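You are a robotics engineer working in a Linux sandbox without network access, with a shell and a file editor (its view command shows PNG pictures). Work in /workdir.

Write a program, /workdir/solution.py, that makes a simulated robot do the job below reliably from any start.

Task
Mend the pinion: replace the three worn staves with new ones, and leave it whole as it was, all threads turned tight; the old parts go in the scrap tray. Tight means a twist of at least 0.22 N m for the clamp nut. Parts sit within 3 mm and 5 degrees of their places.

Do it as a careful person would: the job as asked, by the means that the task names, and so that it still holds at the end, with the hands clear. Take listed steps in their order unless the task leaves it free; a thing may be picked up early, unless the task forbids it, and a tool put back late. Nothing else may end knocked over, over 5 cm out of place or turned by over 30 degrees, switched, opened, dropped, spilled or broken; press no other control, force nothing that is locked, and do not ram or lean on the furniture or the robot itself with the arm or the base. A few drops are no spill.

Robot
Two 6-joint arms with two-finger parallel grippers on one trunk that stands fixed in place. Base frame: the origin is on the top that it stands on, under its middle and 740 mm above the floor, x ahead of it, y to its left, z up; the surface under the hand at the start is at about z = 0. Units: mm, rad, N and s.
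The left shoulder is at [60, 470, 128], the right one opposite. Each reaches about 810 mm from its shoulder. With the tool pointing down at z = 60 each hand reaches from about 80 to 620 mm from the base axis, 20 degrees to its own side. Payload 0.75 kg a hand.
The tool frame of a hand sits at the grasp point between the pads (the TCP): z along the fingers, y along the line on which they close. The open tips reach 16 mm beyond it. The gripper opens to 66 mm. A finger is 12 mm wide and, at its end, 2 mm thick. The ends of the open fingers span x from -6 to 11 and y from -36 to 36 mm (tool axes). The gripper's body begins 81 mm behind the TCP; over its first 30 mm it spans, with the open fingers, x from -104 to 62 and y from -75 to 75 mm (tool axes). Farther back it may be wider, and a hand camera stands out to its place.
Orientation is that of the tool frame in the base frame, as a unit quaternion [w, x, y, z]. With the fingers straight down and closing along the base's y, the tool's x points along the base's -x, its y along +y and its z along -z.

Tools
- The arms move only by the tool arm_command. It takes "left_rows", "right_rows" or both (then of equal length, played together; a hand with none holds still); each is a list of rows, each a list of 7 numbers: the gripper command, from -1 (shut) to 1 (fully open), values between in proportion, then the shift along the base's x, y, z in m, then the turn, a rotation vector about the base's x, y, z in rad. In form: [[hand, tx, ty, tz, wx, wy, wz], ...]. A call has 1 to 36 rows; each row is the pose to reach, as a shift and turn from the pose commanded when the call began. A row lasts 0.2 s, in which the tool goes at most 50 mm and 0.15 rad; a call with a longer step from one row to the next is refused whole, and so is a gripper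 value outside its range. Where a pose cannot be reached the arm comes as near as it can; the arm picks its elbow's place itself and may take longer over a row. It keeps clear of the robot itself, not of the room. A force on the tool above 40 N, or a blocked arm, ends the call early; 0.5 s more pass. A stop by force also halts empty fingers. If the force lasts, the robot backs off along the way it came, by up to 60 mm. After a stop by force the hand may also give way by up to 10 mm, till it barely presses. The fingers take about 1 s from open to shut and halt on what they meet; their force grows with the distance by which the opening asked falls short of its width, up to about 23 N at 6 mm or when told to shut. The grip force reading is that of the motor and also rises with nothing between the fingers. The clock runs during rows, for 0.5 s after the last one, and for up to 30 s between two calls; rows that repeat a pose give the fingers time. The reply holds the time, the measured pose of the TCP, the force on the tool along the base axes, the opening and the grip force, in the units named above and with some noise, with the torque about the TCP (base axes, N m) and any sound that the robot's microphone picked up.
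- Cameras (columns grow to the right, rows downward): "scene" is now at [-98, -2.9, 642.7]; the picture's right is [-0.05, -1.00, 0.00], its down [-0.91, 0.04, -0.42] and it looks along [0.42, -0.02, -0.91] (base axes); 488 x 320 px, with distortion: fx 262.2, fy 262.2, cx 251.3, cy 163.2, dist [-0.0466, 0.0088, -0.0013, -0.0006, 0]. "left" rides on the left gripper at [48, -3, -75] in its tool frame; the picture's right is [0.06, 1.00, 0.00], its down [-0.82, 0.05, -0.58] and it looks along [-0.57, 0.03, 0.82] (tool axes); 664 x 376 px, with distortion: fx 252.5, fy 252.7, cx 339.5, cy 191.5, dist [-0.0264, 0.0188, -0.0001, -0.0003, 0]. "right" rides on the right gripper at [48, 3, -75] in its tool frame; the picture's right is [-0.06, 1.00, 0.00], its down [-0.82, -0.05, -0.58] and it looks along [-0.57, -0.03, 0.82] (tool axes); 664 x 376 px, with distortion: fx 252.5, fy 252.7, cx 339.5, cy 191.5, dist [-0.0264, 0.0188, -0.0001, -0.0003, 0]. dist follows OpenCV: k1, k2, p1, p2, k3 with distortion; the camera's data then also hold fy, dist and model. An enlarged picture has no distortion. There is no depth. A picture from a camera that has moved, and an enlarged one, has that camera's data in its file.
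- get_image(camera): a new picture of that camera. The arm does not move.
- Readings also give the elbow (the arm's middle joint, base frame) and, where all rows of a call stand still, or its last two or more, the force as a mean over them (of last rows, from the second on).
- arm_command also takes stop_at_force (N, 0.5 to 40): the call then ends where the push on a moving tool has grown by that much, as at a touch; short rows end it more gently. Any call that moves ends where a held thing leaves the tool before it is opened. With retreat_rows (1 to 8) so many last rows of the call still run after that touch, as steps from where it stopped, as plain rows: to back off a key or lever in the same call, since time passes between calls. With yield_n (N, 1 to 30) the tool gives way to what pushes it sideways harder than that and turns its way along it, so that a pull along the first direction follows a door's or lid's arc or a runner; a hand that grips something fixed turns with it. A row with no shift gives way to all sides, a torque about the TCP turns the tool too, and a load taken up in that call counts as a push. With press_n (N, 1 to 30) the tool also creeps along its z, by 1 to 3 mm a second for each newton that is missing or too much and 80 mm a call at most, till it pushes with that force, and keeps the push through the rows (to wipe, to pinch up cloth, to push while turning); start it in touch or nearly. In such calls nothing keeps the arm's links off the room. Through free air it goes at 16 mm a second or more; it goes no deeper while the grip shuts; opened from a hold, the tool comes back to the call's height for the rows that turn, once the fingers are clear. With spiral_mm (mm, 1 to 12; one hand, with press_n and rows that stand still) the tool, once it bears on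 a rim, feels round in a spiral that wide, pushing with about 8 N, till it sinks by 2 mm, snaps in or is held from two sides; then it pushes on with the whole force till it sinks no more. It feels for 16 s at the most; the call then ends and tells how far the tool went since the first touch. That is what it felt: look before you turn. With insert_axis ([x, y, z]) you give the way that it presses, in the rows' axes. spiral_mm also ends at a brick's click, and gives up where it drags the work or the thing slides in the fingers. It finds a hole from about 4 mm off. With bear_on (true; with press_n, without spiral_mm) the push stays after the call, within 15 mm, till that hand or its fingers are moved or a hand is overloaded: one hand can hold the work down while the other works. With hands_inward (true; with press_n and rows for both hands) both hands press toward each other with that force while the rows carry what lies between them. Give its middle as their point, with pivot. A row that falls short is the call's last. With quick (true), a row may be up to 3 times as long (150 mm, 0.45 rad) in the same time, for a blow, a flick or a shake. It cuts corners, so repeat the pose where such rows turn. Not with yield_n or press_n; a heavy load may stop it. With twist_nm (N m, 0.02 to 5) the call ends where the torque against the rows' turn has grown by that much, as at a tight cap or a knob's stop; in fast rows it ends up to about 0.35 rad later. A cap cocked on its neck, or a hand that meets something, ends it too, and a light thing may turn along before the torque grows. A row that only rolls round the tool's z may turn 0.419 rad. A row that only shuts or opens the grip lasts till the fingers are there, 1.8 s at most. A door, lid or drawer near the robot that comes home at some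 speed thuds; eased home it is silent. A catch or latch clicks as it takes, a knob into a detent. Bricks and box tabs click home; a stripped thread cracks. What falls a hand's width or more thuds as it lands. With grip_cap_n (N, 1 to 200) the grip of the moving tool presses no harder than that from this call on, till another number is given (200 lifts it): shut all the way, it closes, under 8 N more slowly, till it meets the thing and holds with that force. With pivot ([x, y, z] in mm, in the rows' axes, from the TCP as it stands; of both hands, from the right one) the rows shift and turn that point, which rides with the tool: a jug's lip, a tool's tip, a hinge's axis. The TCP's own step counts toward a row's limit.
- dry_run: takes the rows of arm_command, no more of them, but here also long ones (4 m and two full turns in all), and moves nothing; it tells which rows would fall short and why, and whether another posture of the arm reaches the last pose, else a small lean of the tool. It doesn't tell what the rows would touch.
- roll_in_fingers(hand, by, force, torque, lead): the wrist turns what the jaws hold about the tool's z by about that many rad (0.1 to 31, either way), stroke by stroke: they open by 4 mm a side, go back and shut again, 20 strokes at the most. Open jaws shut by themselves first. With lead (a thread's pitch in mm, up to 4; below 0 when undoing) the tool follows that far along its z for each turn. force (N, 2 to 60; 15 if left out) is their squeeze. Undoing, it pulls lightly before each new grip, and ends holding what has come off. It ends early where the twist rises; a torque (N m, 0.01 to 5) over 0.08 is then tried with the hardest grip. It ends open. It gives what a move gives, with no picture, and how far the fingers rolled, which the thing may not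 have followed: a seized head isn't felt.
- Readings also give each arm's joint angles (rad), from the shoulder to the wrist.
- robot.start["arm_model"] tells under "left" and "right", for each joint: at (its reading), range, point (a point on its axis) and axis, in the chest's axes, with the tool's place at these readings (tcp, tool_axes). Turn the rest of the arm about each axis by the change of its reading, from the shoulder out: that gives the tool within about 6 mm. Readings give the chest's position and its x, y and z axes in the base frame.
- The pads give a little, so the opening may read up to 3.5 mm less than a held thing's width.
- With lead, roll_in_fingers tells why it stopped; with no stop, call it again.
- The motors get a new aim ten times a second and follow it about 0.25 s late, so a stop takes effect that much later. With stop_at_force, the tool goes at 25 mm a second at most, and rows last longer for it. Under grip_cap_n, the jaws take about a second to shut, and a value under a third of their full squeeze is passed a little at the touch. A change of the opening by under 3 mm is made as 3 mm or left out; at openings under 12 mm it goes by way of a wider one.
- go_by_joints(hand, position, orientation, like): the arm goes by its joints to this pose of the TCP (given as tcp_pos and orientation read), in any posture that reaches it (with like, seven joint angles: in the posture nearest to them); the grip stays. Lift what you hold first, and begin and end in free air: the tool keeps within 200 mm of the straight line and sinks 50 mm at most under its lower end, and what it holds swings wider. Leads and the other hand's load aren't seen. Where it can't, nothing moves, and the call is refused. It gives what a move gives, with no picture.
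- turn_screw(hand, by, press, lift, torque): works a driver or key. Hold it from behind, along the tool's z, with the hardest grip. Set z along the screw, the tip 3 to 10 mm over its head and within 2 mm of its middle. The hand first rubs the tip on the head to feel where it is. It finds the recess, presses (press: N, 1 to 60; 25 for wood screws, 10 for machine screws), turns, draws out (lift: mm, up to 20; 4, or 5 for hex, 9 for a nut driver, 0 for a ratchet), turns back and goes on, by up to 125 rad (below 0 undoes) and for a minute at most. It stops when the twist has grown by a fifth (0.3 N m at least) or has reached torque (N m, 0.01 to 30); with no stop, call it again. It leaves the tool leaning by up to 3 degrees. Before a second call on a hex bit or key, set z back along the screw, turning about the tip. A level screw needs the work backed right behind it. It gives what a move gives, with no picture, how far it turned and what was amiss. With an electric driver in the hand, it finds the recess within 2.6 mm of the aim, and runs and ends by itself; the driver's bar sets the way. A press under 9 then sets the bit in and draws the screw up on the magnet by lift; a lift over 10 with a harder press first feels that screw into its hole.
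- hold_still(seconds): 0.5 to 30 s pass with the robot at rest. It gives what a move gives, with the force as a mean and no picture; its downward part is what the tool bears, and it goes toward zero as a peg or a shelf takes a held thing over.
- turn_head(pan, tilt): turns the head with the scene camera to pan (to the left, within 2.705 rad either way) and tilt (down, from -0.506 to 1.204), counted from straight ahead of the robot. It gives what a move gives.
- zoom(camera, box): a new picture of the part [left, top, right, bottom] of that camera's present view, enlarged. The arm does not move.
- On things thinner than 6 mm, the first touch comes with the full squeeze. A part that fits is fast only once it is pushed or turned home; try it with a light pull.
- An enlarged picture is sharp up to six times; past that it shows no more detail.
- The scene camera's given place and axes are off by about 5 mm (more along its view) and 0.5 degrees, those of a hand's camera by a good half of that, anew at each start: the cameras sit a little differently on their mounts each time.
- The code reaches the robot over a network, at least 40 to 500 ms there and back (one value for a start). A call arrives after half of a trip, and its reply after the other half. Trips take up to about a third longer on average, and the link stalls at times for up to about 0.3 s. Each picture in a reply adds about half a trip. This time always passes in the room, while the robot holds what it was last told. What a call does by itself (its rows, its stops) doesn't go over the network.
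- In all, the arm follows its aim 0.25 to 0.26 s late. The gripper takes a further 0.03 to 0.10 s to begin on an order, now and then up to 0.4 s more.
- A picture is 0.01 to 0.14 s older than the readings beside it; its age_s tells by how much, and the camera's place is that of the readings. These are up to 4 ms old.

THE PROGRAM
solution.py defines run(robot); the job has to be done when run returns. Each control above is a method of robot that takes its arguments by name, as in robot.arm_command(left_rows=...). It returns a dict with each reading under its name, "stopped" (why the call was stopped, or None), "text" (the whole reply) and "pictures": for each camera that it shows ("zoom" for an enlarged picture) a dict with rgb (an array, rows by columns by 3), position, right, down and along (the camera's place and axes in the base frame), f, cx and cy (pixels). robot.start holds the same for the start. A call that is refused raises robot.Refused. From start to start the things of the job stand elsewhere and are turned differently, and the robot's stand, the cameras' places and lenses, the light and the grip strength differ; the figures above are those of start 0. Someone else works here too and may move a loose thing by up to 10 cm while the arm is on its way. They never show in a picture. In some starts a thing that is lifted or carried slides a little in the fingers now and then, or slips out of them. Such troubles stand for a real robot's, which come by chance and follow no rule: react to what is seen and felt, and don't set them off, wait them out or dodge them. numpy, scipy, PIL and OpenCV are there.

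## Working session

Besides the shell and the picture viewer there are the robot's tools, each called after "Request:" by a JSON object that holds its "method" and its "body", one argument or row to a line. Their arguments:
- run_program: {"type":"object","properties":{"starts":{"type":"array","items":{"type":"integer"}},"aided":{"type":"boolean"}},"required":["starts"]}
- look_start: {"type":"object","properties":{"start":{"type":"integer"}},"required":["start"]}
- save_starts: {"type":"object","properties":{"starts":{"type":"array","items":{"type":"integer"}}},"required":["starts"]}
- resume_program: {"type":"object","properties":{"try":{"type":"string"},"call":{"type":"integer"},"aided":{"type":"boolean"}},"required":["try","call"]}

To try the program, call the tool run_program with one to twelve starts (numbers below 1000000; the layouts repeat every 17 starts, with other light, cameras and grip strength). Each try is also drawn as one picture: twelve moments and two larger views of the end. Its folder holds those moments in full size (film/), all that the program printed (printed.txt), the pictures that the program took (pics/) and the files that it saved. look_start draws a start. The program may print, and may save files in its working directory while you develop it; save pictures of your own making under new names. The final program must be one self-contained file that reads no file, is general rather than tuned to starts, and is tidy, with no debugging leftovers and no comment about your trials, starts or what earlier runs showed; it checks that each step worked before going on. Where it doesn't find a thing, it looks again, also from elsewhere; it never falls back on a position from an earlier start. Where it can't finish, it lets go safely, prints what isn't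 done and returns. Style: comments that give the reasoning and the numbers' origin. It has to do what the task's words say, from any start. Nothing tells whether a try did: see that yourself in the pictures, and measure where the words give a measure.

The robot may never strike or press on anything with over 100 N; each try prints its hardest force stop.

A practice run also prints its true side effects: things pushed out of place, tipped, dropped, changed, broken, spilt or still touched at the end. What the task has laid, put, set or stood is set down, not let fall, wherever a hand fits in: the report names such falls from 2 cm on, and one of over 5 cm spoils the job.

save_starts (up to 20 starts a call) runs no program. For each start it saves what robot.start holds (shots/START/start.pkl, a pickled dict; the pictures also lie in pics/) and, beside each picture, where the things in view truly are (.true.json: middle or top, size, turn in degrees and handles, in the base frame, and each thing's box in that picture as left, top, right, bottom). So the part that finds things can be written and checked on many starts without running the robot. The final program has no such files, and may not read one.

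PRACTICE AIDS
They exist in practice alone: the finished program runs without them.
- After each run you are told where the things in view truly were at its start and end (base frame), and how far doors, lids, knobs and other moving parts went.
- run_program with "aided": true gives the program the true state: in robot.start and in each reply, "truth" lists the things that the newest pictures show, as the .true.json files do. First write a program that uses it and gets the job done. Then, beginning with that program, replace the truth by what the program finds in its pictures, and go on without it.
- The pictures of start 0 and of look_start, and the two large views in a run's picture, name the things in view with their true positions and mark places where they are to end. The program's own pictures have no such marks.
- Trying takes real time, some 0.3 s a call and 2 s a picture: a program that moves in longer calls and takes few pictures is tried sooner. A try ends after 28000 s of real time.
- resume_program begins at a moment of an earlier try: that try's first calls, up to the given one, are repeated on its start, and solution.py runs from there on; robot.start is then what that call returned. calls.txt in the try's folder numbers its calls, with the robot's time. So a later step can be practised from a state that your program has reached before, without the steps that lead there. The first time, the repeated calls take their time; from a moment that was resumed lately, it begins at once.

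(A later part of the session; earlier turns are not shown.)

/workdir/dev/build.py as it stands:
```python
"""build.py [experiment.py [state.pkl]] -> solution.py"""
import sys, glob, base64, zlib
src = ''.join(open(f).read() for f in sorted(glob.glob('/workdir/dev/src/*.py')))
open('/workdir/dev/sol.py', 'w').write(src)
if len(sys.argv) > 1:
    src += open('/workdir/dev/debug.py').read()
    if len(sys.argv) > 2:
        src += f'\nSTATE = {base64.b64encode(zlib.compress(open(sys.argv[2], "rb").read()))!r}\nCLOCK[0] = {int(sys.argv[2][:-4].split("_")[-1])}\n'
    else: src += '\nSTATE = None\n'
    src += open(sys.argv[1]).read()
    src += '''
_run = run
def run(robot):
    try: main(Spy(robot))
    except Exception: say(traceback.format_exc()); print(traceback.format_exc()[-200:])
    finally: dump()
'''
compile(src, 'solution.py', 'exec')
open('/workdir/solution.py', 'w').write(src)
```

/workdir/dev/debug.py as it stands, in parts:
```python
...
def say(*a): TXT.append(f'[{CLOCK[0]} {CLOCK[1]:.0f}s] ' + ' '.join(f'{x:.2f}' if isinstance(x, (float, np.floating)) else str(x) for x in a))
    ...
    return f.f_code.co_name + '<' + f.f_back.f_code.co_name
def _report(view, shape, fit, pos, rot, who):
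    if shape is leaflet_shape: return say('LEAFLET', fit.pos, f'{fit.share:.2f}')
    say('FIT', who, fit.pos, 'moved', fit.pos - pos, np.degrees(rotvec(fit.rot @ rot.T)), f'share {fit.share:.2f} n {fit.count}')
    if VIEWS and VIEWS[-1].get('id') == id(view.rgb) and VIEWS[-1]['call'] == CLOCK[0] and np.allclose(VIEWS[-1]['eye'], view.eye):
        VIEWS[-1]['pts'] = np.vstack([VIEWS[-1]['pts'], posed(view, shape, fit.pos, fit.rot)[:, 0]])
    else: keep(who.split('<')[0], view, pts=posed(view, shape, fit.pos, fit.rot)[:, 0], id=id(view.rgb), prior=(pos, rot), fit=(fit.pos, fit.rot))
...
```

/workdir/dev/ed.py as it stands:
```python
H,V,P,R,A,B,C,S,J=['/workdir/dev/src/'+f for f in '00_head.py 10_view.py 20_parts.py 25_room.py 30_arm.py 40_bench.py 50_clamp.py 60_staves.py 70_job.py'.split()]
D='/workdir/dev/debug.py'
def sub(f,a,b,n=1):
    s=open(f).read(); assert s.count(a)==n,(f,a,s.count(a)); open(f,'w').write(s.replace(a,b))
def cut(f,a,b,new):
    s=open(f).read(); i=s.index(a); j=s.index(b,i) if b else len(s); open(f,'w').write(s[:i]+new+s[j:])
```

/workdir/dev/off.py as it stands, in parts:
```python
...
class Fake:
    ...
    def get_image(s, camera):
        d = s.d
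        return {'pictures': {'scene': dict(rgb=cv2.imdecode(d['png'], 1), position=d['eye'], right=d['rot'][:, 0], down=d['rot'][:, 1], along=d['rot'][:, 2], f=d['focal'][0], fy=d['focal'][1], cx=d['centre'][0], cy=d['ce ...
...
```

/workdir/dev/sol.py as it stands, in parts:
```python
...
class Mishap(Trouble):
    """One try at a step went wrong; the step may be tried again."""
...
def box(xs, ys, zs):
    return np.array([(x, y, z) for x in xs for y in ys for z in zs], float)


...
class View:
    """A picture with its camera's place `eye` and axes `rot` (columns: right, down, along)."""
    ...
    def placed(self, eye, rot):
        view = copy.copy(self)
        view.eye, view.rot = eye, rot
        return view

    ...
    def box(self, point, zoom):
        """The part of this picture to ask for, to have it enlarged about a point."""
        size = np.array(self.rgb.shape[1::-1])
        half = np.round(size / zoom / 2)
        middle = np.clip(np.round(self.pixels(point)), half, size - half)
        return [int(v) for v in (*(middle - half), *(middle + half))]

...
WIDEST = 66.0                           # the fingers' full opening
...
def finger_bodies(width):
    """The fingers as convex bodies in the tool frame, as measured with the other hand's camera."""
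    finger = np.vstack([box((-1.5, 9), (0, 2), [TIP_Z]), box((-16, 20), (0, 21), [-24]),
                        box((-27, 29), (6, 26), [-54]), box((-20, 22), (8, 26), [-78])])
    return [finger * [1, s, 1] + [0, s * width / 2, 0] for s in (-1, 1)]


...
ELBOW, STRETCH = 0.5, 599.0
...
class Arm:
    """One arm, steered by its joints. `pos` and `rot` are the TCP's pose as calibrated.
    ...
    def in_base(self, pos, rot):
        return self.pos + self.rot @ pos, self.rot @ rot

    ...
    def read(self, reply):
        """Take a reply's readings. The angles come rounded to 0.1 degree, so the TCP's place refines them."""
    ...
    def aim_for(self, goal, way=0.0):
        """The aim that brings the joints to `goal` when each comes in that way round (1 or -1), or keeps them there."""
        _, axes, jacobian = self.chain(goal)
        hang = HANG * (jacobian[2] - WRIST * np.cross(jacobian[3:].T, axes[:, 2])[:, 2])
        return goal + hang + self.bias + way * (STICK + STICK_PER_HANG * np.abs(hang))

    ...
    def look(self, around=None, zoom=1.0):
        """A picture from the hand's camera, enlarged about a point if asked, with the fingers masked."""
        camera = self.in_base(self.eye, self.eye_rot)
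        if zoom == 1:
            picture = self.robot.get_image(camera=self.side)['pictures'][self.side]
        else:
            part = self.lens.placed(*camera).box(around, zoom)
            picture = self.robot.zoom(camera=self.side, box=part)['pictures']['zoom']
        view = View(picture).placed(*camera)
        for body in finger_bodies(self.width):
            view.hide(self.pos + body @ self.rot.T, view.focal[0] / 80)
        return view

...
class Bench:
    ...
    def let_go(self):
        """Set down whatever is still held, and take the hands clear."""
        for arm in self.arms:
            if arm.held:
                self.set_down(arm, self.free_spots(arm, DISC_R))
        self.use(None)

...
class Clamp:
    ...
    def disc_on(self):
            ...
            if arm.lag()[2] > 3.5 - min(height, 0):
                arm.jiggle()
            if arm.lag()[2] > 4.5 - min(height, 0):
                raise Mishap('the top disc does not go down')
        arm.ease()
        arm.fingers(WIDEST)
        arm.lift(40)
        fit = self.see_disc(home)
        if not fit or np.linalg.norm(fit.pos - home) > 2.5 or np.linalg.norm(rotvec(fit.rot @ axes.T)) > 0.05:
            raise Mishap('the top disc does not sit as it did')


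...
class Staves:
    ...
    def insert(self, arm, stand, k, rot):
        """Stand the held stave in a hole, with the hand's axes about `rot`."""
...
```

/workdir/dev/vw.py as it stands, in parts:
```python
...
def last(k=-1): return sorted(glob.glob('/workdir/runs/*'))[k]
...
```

```bash
cd /workdir
cat dev/slips.py; echo ------; cat dev/y8.py; echo -----; cat dev/y7.py; cat runs/032_start32/say.txt | grep -B22 -A25 '!!' | cut -c1-190
```

```text
RNG = None; SLIPS = [0]
def emulate_slip(arm):
    SLIPS[0] += 1
    arm.opening = arm.width + 6; arm.play([arm.aim] * 4)
    arm.opening = 0; arm.play([arm.aim] * 7)
    raise Mishap('emulated slip did not empty the hand')
def slips_on(robot, chance=0.6, most=5, heights=(14, 20, 30), sides=(0, 5, 6, 7, 8, 20), who=('draw',)):
    global RNG
    RNG = np.random.default_rng(int(abs(robot.start['left_tcp_pos'][0] * robot.start['right_tcp_pos'][1]) * 100))
    _lift = Arm.lift; last = [False]
    def lift(self, by, step=10.0):
        if self.held and _sys._getframe(1).f_code.co_name in who and by > 15:
            if SLIPS[0] < most and not last[0] and RNG.random() < chance:
                last[0] = True
                h, s = RNG.choice(heights), RNG.choice(sides)
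                _lift(self, h, step)
                p, r = self.target(); self.glide(p + s * heading(RNG.uniform(0, 6.3)), r, 4)
                say('!! SLIP', h, s); emulate_slip(self)
            last[0] = False
        return _lift(self, by, step)
    Arm.lift = lift
------

def record(robot, b, name):
    b.out.wait(2.0); come_clear(b.out)
    v = next(b.overviews())
    t = [x for x in robot.truth if name in x['name']]
    say('DROPPED', name, [(x['name'], x['centre'], x['tilt'], x['yaw']) for x in t], [(x['centre'], x['tilt']) for x in robot.truth if 'stave' in x['name'] and x['tilt'] > 1])
    VIEWS[-1].update(truth=robot.truth, name=name, left_at=b.arms[0].left_at if b.arms[0].left_at is not None else b.arms[1].left_at, things=dict(b.things), pinion=b.centre)
    if not t: return None
    off = b.centre - np.array([round((b.centre[0] - 145) / 50) * 50 + 145, round((b.centre[1] - 40) / 50) * 50 + 40, 0])
    c = np.array(t[0]['centre']) + off
    if b.in_reach(b.nearest(c), c):
        for i, v in enumerate(b.look_round(c)):
            keep('lost', v, truth=robot.truth, name=name, place=c)
            if i == 1: break
        arm = b.nearest(c)
        keep('lost', b.look_down(arm, c, b.facing(arm, c), *((130, 2.0) if name == 'nut' else (190, None))), truth=robot.truth, name=name, place=c)
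    return t[0]
def main(robot):
    rng = np.random.default_rng(int(abs(robot.start['left_tcp_pos'][0] * robot.start['right_tcp_pos'][1]) * 100))
    b = Bench(robot); b.survey(); c = Clamp(b); arm = c.arm
    class Dropped(Exception): pass
    def drop(self, arm, spot):
        arm.lift(LOADED_Z - arm.pos[2])
        p, r = arm.target(); share = rng.uniform(.1, 1)
        goal = at_height(p + (spot - p) * share, p[2])
        goals = arm.line(*arm.within_reach(goal, r), 25)
        aims = [arm.aim_for(g) for g in goals]
        if len(aims) > 2: arm.play(aims[:-2])
        say('DROP at', goal, 'from centre', gap(goal, b.centre))
        arm.left_at = goal - 25 * Z; arm.held = None; arm.opening = WIDEST; arm.learn(-arm.bias)
        arm.play(aims[-2:] + aims[-1:] * 2); arm.goal = goals[-1]
        raise Dropped
    Bench.set_down = drop
    try: attempt(b, c.nut_off)
    except Dropped: pass
    t = record(robot, b, 'nut')
    if t and t['centre'][2] > 100: return
    try: attempt(b, c.disc_off)
    except Dropped: pass
    t = record(robot, b, 'disc')
    b.use(None)
-----

RNG = None; SLIPS = [0]
def emulate_slip(arm):
    SLIPS[0] += 1
    arm.opening = arm.width + 6; arm.play([arm.aim] * 4)
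    arm.opening = 0; arm.play([arm.aim] * 7)
    raise Mishap('emulated slip did not empty the hand')
def slips_on(robot, chance=0.6, most=5, heights=(14, 20, 30), sides=(0, 5, 6, 7, 8, 20), who=('draw',)):
    global RNG
    RNG = np.random.default_rng(int(abs(robot.start['left_tcp_pos'][0] * robot.start['right_tcp_pos'][1]) * 100))
    _lift = Arm.lift; last = [False]
    def lift(self, by, step=10.0):
        if self.held and _sys._getframe(1).f_code.co_name in who and by > 15:
            if SLIPS[0] < most and not last[0] and RNG.random() < chance:
                last[0] = True
                h, s = RNG.choice(heights), RNG.choice(sides)
                _lift(self, h, step)
                p, r = self.target(); self.glide(p + s * heading(RNG.uniform(0, 6.3)), r, 4)
                say('!! SLIP', h, s); emulate_slip(self)
            last[0] = False
        return _lift(self, by, step)
    Arm.lift = lift
def see_fallen(self, place):
    b = self.bench; robot = b.robot
    arm = b.nearest(place); arm.opening = WIDEST
    floor = SEAT_Z if gap(place, self.cage.pos) < DISC_R else 0
    vs = []; seen = {}
    for side in (0, 1.3, -1.3):
        v = b.look_down(arm, at_height(place, floor + 30), b.facing(arm, place) + side, 260, lean=0.3)
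        vs.append(v)
        for t in robot.truth:
            if t['name'] in ('pale stave', 'worn stave'): seen[tuple(t['centre'])] = t
        keep('fallen', v, truth=robot.truth, place=place, cage=(self.cage.pos, self.cage.rot, set(self.cage.filled)), rack=(self.rack.pos, self.rack.rot, set(self.rack.filled)), tray=self.tray, side=arm.side)
    off = b.centre - np.array([round((b.centre[0] - 145) / 50) * 50 + 145, round((b.centre[1] - 40) / 50) * 50 + 40, 0])
    known = [s.foot(k) + 48 * Z for s in (self.cage, self.rack) if s.pos is not None for k in s.filled]
    for t in seen.values():
        c = np.array(t['centre']) + off
        if gap(c, place) < 80 and all(np.linalg.norm(c - k) > 9 for k in known) and gap(c, self.tray[0]) > 80 and (self.rack.pos is not None or t['name'] == 'worn stave'):
            tilt = np.radians(t['tilt'])
            fit = max((locate(v, middle_shape, c, turn(tilt * Y), [3, 3, 2, .03, .03, .1], 6, np.arange(48) * np.pi / 24 if tilt > .05 else (0.,)) for v in vs), key=lambda f: f.count)
            say('FALLEN', t['name'], c, t['tilt'], fit.pos, fit.rot[:, 2]); VIEWS[-1]['lost'] = (c, fit.rot[:, 2])
            return fit.pos, fit.rot[:, 2]
    say('FALLEN none at', place)
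Staves.see_fallen = see_fallen
def main(robot):
    slips_on(robot)
    b = Bench(robot)
    for what in mend(b):
        if 'top disc is not back' in what: break
    b.use(None)
[289 758s] FIT see_disc<find_disc [279.7  251.12  -0.41] moved [-0.35 -0.03 -0.41] [-0.01  0.26 26.08] share 0.92 n 251
[289 758s] GRIP pick_up<take_disc left [283.35 250.92  35.58] side 176.08 lean -0.24 room 62.89
[290 764s]   l.travel (1) come_down pos [282.8 249.   68.3] lag [-0.5 -2.   2.8] w 66.00 tz -0.05 
[292 768s]   l.place (2) come_down pos [283.9 250.9  64.4] lag [ 0.2 -0.   0.3] w 66.00 tz 0.04 
[293 771s]   l.lower (1) come_down pos [282.  251.8  35. ] lag [-1.4  0.8 -0.6] w 66.00 tz 0.00 
[294 774s]   l.fingers 0 (1) seize pos [282.5 251.2  34.9] lag [-0.9  0.3 -0.7] w 40.90 tz 0.00 
[295 777s]   l.lift 20 (1) pick_up pos [281.3 251.9  54. ] lag [-2.1  1.  -1.6] w 40.90 tz 0.05 
[296 782s]   l.travel (1) disc_on pos [199.   42.5 219.2] lag [ 0.7 -1.1 -1.9] w 40.90 tz -0.01 
[297 782s] FIT see_held<_g [3.46 0.45 7.32] moved [-0.03  0.49 -6.68] [ 0.35 -0.36 -0.13] share 0.63 n 110
[297 782s] FIT see_held<_g [3.46 0.45 7.32] moved [-0.03  0.49 -6.68] [ 0.35 -0.36 -0.13] share 0.63 n 110
[297 782s] HELD [ 2.4   0.29 34.62] [-0.41  0.39  0.  ]
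[299 787s]   l.place (2) disc_on pos [198.1  44.5 209.2] lag [0.  0.5 0.3] w 40.90 tz -0.05 
[305 800s]   l.place (6) disc_on pos [198.1  42.3 191.6] lag [ 0.  -0.3 -0.3] w 40.90 tz 0.03 
[306 803s]   l.glide (1) disc_on pos [197.8  43.1 178.6] lag [-0.2 -0.   2.2] w 40.90 tz 0.02 
[307 805s]   l.glide (1) disc_on pos [198.   43.9 163.9] lag [0.  0.7 1.4] w 40.90 tz -0.01 
[308 807s]   l.glide (1) disc_on pos [198.6  43.1 153.5] lag [ 0.7 -0.1  1. ] w 40.90 tz -0.02 
[309 809s]   l.glide (1) disc_on pos [198.6  43.2 148.8] lag [0.7 0.  4.3] w 40.90 tz -0.02 
[310 811s]   l.ease (1) disc_on pos [198.7  43.1 149. ] lag [ 0.7 -0.   1.2] w 40.90 tz -0.03 
[311 813s]   l.fingers 66.00 (1) disc_on pos [198.6  43.  149.5] lag [-0.7 -0.6 -0.4] w 65.70 tz -0.05 
[312 815s]   l.lift 40 (1) disc_on pos [198.7  43.4 192.8] lag [-0.6 -0.2  3. ] w 65.70 tz 0.00 
[313 819s]   l.travel (1) look_down pos [183.1  50.3 246.7] lag [-1.7 -1.7  2.4] w 65.70 tz -0.06 
[314 819s] FIT see_disc<disc_on [196.72  42.18 113.95] moved [ 0.74 -2.75  0.11] [-0.75 -0.17  0.56] share 0.92 n 310
[314 819s] !! Mishap the top disc does not sit as it did disc_on<attempt
[316 822s]   l.fingers 66.00 (1) come_clear pos [183.1  51.5 247. ] lag [-1.7 -0.4  2.7] w 65.70 tz -0.03 
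[317 825s]   l.glide (1) come_clear pos [183.6  50.4 275. ] lag [-1.2 -1.6  0.7] w 65.70 tz -0.01 
[318 828s]   l.travel (1) look_down pos [184.1  47.7 245.8] lag [-1.4 -1.5  1.4] w 65.70 tz -0.04 
[319 828s] FIT see_disc<find_disc [196.46  44.21 113.87] moved [-0.26  2.02 -0.08] [-0.42  0.21 90.48] share 0.91 n 295
[319 828s] GRIP pick_up<take_disc left [199.42  42.74 149.89] side 150.48 lean 0.32 room 69.52
[320 832s]   l.travel (1) come_down pos [198.7  41.5 177.9] lag [-0.8 -1.3 -2. ] w 65.70 tz 0.03 
[323 838s]   l.place (3) come_down pos [199.   43.1 177.9] lag [-0.2  0.1 -0. ] w 65.70 tz 0.03 
[324 841s]   l.lower (1) come_down pos [198.8  42.7 151.1] lag [-0.6 -0.   1.2] w 65.70 tz 0.05 
[325 843s]   l.fingers 0 (1) seize pos [199.2  43.  151. ] lag [-0.2  0.3  1.1] w 40.90 tz 0.04 
[326 846s]   l.lift 20 (1) pick_up pos [199.1  43.5 166.2] lag [-0.3  0.7 -3.6] w 40.90 tz 0.03 
[327 850s]   l.lift 48.75 (1) take_disc pos [199.   43.  215.4] lag [-0.5  0.2 -3.2] w 40.90 tz 0.05 
[328 852s]   l.travel (1) disc_on pos [198.6  43.5 221.3] lag [-0.2  0.2 -1.7] w 40.90 tz -0.01 
[329 852s] FIT see_held<_g [3.95 0.17 7.39] moved [ 0.47  0.21 -6.6 ] [-0.13 -0.35 -0.17] share 0.62 n 108
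[329 852s] FIT see_held<_g [3.95 0.17 7.39] moved [ 0.47  0.21 -6.6 ] [-0.13 -0.35 -0.17] share 0.62 n 108
[329 852s] HELD [ 3.46  0.24 36.53] [0.1  0.34 0.  ]
[332 859s]   l.place (3) disc_on pos [199.3  43.7 209.3] lag [ 0.1  0.3 -0.4] w 40.90 tz -0.04 
[336 867s]   l.place (4) disc_on pos [198.7  42.5 193.4] lag [-0.1 -0.2 -0.4] w 40.90 tz 0.00 
[337 870s]   l.glide (1) disc_on pos [199.6  42.9 181. ] lag [ 0.6 -0.   2.6] w 40.90 tz -0.04 
[338 873s]   l.glide (1) disc_on pos [199.5  42.9 166.2] lag [ 0.5 -0.   1.8] w 40.90 tz 0.02 
[339 875s]   l.glide (1) disc_on pos [199.   42.9 154.4] lag [-0.1  0.   0. ] w 40.90 tz 0.02 
[340 877s]   l.glide (1) disc_on pos [199.5  42.9 150.9] lag [ 0.4 -0.1  4.5] w 40.90 tz 0.00 
[341 878s]   l.ease (1) disc_on pos [199.4  43.  151.2] lag [0.4 0.  1.3] w 40.90 tz 0.01 
[342 881s]   l.fingers 66.00 (1) disc_on pos [199.3  42.6 151.8] lag [-0.9 -0.6 -0.3] w 65.70 tz 0.00 
[343 883s]   l.lift 40 (1) disc_on pos [199.4  43.6 193.9] lag [-0.8  0.4  1.9] w 65.70 tz 0.05 
[344 886s]   l.travel (1) look_down pos [183.9  51.2 245.6] lag [-0.9 -0.7  1.3] w 65.70 tz -0.04 
```

```bash
cd /workdir && python3 - <<'E'
import glob,re
tot=0
for f in sorted(glob.glob('runs/0[23]*/say.txt')):
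    L=open(f).read().split('\n')
    if any('SLIP' in l or 'DROP' in l for l in L): continue
    n=sum('.fingers 0 ' in l for l in L); tot+=n
    step=''
    for i,l in enumerate(L):
        if '] == ' in l: step=l.split('==')[1].split()[0]
        if '.fingers 0 ' in l: last=l
        if 'STOPPED' in l and 'left the tool' in l:
            prev=[x for x in L[:i] if re.search(r'  [lr]\.',x)][-1]
            print(f[5:-8],step,l.split(']')[0],re.search(r'row \d+',l).group(),'| grip',last.split(']')[0],'| prev',prev[:100])
print(tot,'grips')
E
grep -A28 'left the tool' runs/032_start37/say.txt | grep -v TEXT | cut -c1-180 | head -32
```

```text
022_start1 nut_off [126 320s row 4 | grip [125 318s | prev [125 318s]   r.fingers 0 (1) seize pos [241.9  -8.3 182.7] lag [-2.3  0.  -0.1] w 51.40 tz 0.11 
027_start12 disc_on [317 774s row 5 | grip [316 772s | prev [316 772s]   l.fingers 0 (1) seize pos [443.2 210.5  36.5] lag [-0.2 -0.8  0.1] w 41.10 tz 0.04 
027_start15 nut_off [121 375s row 6 | grip [117 361s | prev [120 373s]   l.lift 9.19 (1) comes_along pos [200.1  35.  193.3] lag [-0.4  0.   1.8] w 53.30 tz 0.0
027_start15 nut_off [136 415s row 7 | grip [135 413s | prev [135 413s]   l.fingers 0 (1) seize pos [200.2  32.8 184.4] lag [ 0.  -0.8  2.1] w 53.30 tz 0.05 
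027_start15 nut_off [151 456s row 6 | grip [150 454s | prev [150 454s]   l.fingers 0 (1) seize pos [199.2  32.8 183.4] lag [-0.8 -0.9  1.1] w 53.30 tz 0.03 
030_start0 disc_off [135 366s row 9 | grip [132 356s | prev [132 356s]   l.fingers 0 (1) seize pos [197.3  41.6 148.7] lag [ 2.  -0.8 -0.7] w 40.80 tz -0.01 
032_start27 nut_off [112 306s row 5 | grip [108 293s | prev [111 304s]   l.lift 7.61 (1) comes_along pos [202.   45.7 186.6] lag [ 0.3  0.7 -2.2] w 53.30 tz 0.0
032_start33 renew [303 808s row 6 | grip [270 714s | prev [302 805s]   l.travel (1) set_down pos [389.5 153.5 162. ] lag [-0.2 -0.2 -0.8] w 18.20 tz -0.05 
032_start37 nut_on [317 786s row 5 | grip [315 781s | prev [316 784s]   l.lift 20 (1) pick_up pos [521.1 214.8  38.7] lag [-0.7 -0.2 -1.3] w 53.00 tz -0.03 
423 grips
[317 786s] STOPPED arm_command stopped in row 5 (left hand): the held thing left the tool; the commanded pose is now the measured one
[317 786s] !! Mishap the left arm was stopped: stopped in row 5 (left hand): the held thing left the tool; the commanded pose is now the measured one play<follow
[319 790s]   l.fingers 26.00 (1) come_clear pos [520.2 215.2 135.4] lag [ 0.7 -0.2 14.7] w 26.10 tz -0.02 
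[320 792s]   l.glide (1) come_clear pos [520.7 214.7 163.1] lag [ 1.2 -0.8 12.5] w 26.10 tz -0.01 
[323 798s]   l.travel (3) look_down pos [531.6 215.8  62.4] lag [-0.5  1.3 -1. ] w 26.10 tz -0.01 
[324 798s] FIT see_nut<find_nut [525.66 208.38  11.02] moved [ 4.49 -6.71 -0.02] [-0.34 -1.21 71.09] share 0.73 n 230
[324 798s] GRIP pick_up<take_nut left [526.15 208.09  20.03] side 161.08 lean 0.92 room 57.45
[325 803s]   l.travel (1) come_down pos [525.3 207.5  52.7] lag [-0.7 -0.2  2.6] w 65.90 tz -0.02 
[329 811s]   l.place (4) come_down pos [527.1 206.9  48.6] lag [ 0.4 -0.4  0.2] w 65.90 tz 0.03 
[330 814s]   l.lower (1) come_down pos [526.9 206.7  20.6] lag [ 0.8 -1.4  0.6] w 65.90 tz 0.03 
[331 816s]   l.fingers 0 (1) seize pos [526.6 206.6  20.8] lag [ 0.5 -1.5  0.7] w 53.00 tz 0.01 
[332 819s]   l.lift 20 (1) pick_up pos [526.  207.9  37.9] lag [-0.1 -0.2 -2.1] w 53.00 tz 0.03 
[333 825s]   l.travel (1) onto_stud pos [198.   43.  208.4] lag [-0.5 -2.1  0.8] w 53.00 tz 0.02 
[334 825s] FIT see_held<_g [3.6  0.21 8.09] moved [ 0.13  0.16 -5.91] [ 0.57 -0.44 -0.04] share 0.74 n 197
[334 825s] HELD [ 1.66  0.08 21.8 ] [-0.36  0.37  0.  ]
[340 838s]   l.place (6) onto_stud pos [199.4  45.1 192.7] lag [ 0.2  0.  -0.4] w 53.00 tz -0.03 
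[341 840s]   l.glide (1) onto_stud pos [198.6  44.9 184.7] lag [-0.2 -0.1  4.1] w 53.00 tz -0.04 
[342 844s]   l.jiggle 1.00 (1) onto_stud pos [198.6  44.8 184.8] lag [-0.2 -0.2  4.2] w 53.00 tz -0.05 
[344 853s]   l.twist -3.14 (2) comes_along pos [195.9  42.8 183.8] lag [ 0.2 -0.3  3.2] w 53.00 tz 0.05 
[345 855s]   l.lift 8.68 (1) comes_along pos [196.1  42.8 183.9] lag [ 0.3 -0.3 -5.4] w 53.00 tz -0.02 
[346 857s]   l.lift -5.41 (1) comes_along pos [196.   42.8 183.7] lag [ 0.3 -0.2 -0.2] w 53.00 tz 0.01 
[347 858s]   l.fingers 66.00 (1) comes_along pos [196.1  42.4 183.8] lag [ 1.1  0.6 -0.7] w 65.90 tz 0.03 
[348 864s]   l.travel (1) look_down pos [206.9  37.6 226.8] lag [ 0.3 -0.6  0.7] w 65.90 tz -0.02 
[349 864s] FIT see_nut<find_nut [197.2   44.09 172.86] moved [-0.07  0.08 -0.98] [ -1.    -0.56 128.66] share 0.67 n 226
[350 868s]   l.travel (1) come_down pos [197.6  43.3 215.8] lag [ 0.2 -0.1 -0. ] w 65.90 tz 0.01 
[354 876s]   l.place (4) come_down pos [197.1  42.1 214.1] lag [-0.1 -0.5  0.1] w 65.90 tz 0.02 
[355 879s]   l.lower (1) come_down pos [197.3  45.1 185.8] lag [-0.1  1.7 -0. ] w 65.90 tz 0.02 
[356 881s]   l.fingers 34.00 (1) stand_fork pos [197.3  45.2 186.1] lag [-0.1  1.8  0.2] w 33.90 tz 0.02 
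[357 883s]   l.roll -1.16 (1) spin pos [195.6  44.2 186.3] lag [-1.8  0.7  0.5] w 33.90 tz 0.08 
[358 885s]   l.fingers 66.00 (1) end_stroke pos [195.6  44.2 186.4] lag [-1.7  0.7  0.6] w 65.90 tz 0.04 
```

```bash
cd /workdir && python3 - <<'E'
import sys; sys.path.insert(0,'dev')
from ed import *
cut(A,"        camera = self.in_base(self.eye, self.eye_rot)\n        if zoom == 1:","        for body in finger_bodies(self.width):","""        if zoom == 1:
            self.read(self.robot.get_image(camera=self.side))
        else:
            part = self.lens.placed(*self.in_base(self.eye, self.eye_rot)).box(around, zoom)
            self.read(self.robot.zoom(camera=self.side, box=part))
        view = View(self.reply['pictures'][self.side if zoom == 1 else 'zoom']).placed(*self.in_base(self.eye, self.eye_rot))
""")
sub(C,"np.linalg.norm(fit.pos - home) > 2.5 or","abs(fit.pos[2] - home[2]) > 2.5 or")
sub(D,"def _report(view","""_look = Arm.look
def _g(self, *a, **k):
    p = self.pos; v = _look(self, *a, **k)
    if np.linalg.norm(self.pos - p) > .5: say('LOOKMOVED', self.pos - p)
    return v
Arm.look = _g
def _report(view""")
E
cat > dev/slips.py <<'E'

SLIP = dict(n=0, left=None, step='', rng=None)
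def slips_on(robot, chance, most, mean):
    """practice only: open the fingers for a moment some rows after a grip; chance/mean by step name"""
    rng = np.random.default_rng(int(abs(robot.start['left_tcp_pos'][0] * robot.start['right_tcp_pos'][1]) * 100) + SEED)
    _seize, _play = Arm.seize, Arm.play
    def seize(self, *a):
        SLIP['left'] = None
        _seize(self, *a)
        step = [l for l in TXT if '] == ' in l][-1].split('==')[1].split()[0]
        if SLIP['n'] < most and rng.random() < chance.get(step, 0):
            SLIP['left'] = 3 + int(rng.exponential(mean.get(step, 12))); SLIP['step'] = step
    def play(self, aims, **limits):
        names = [f.f_code.co_name for f, _ in traceback.walk_stack(None)]
        if self.held and SLIP['left'] is not None and not {'comes_along', 'fingers', 'come_clear', 'touch', 'lay', 'jiggle'} & set(names):
            if SLIP['left'] < len(aims):
                i = max(SLIP['left'], 1); SLIP['left'] = None; SLIP['n'] += 1
                _play(self, aims[:i])
                held, self.held = self.held, None
                more = (aims[i:i + 2] + aims[min(i + 1, len(aims) - 1):][:1] * 4)[:5]
                self.opening = min(self.width + 12, WIDEST); _play(self, more)
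                say('!! SLIP', SLIP['step'], 'at', self.pos.round())
                self.held, self.opening = held, 0; _play(self, more[-1:] * 9)
                self.goal = 2 * self.aim - self.aim_for(self.aim)
                raise Mishap('emulated slip did not empty the hand')
            SLIP['left'] -= len(aims)
        return _play(self, aims, **limits)
    Arm.seize, Arm.play = seize, play
E
(cat dev/slips.py; cat <<'E'
SEED = 1
def main(robot):
    slips_on(robot, dict(nut_off=.4, nut_on=.5, scrap=.3, renew=.3, disc_off=.2, disc_on=.2), 6, dict(disc_off=4, disc_on=4, nut_off=10, nut_on=14, scrap=14, renew=14))
    _run(robot)
E
) > dev/y10.py; python3 dev/build.py dev/y10.py
```

```text
(no output)
```

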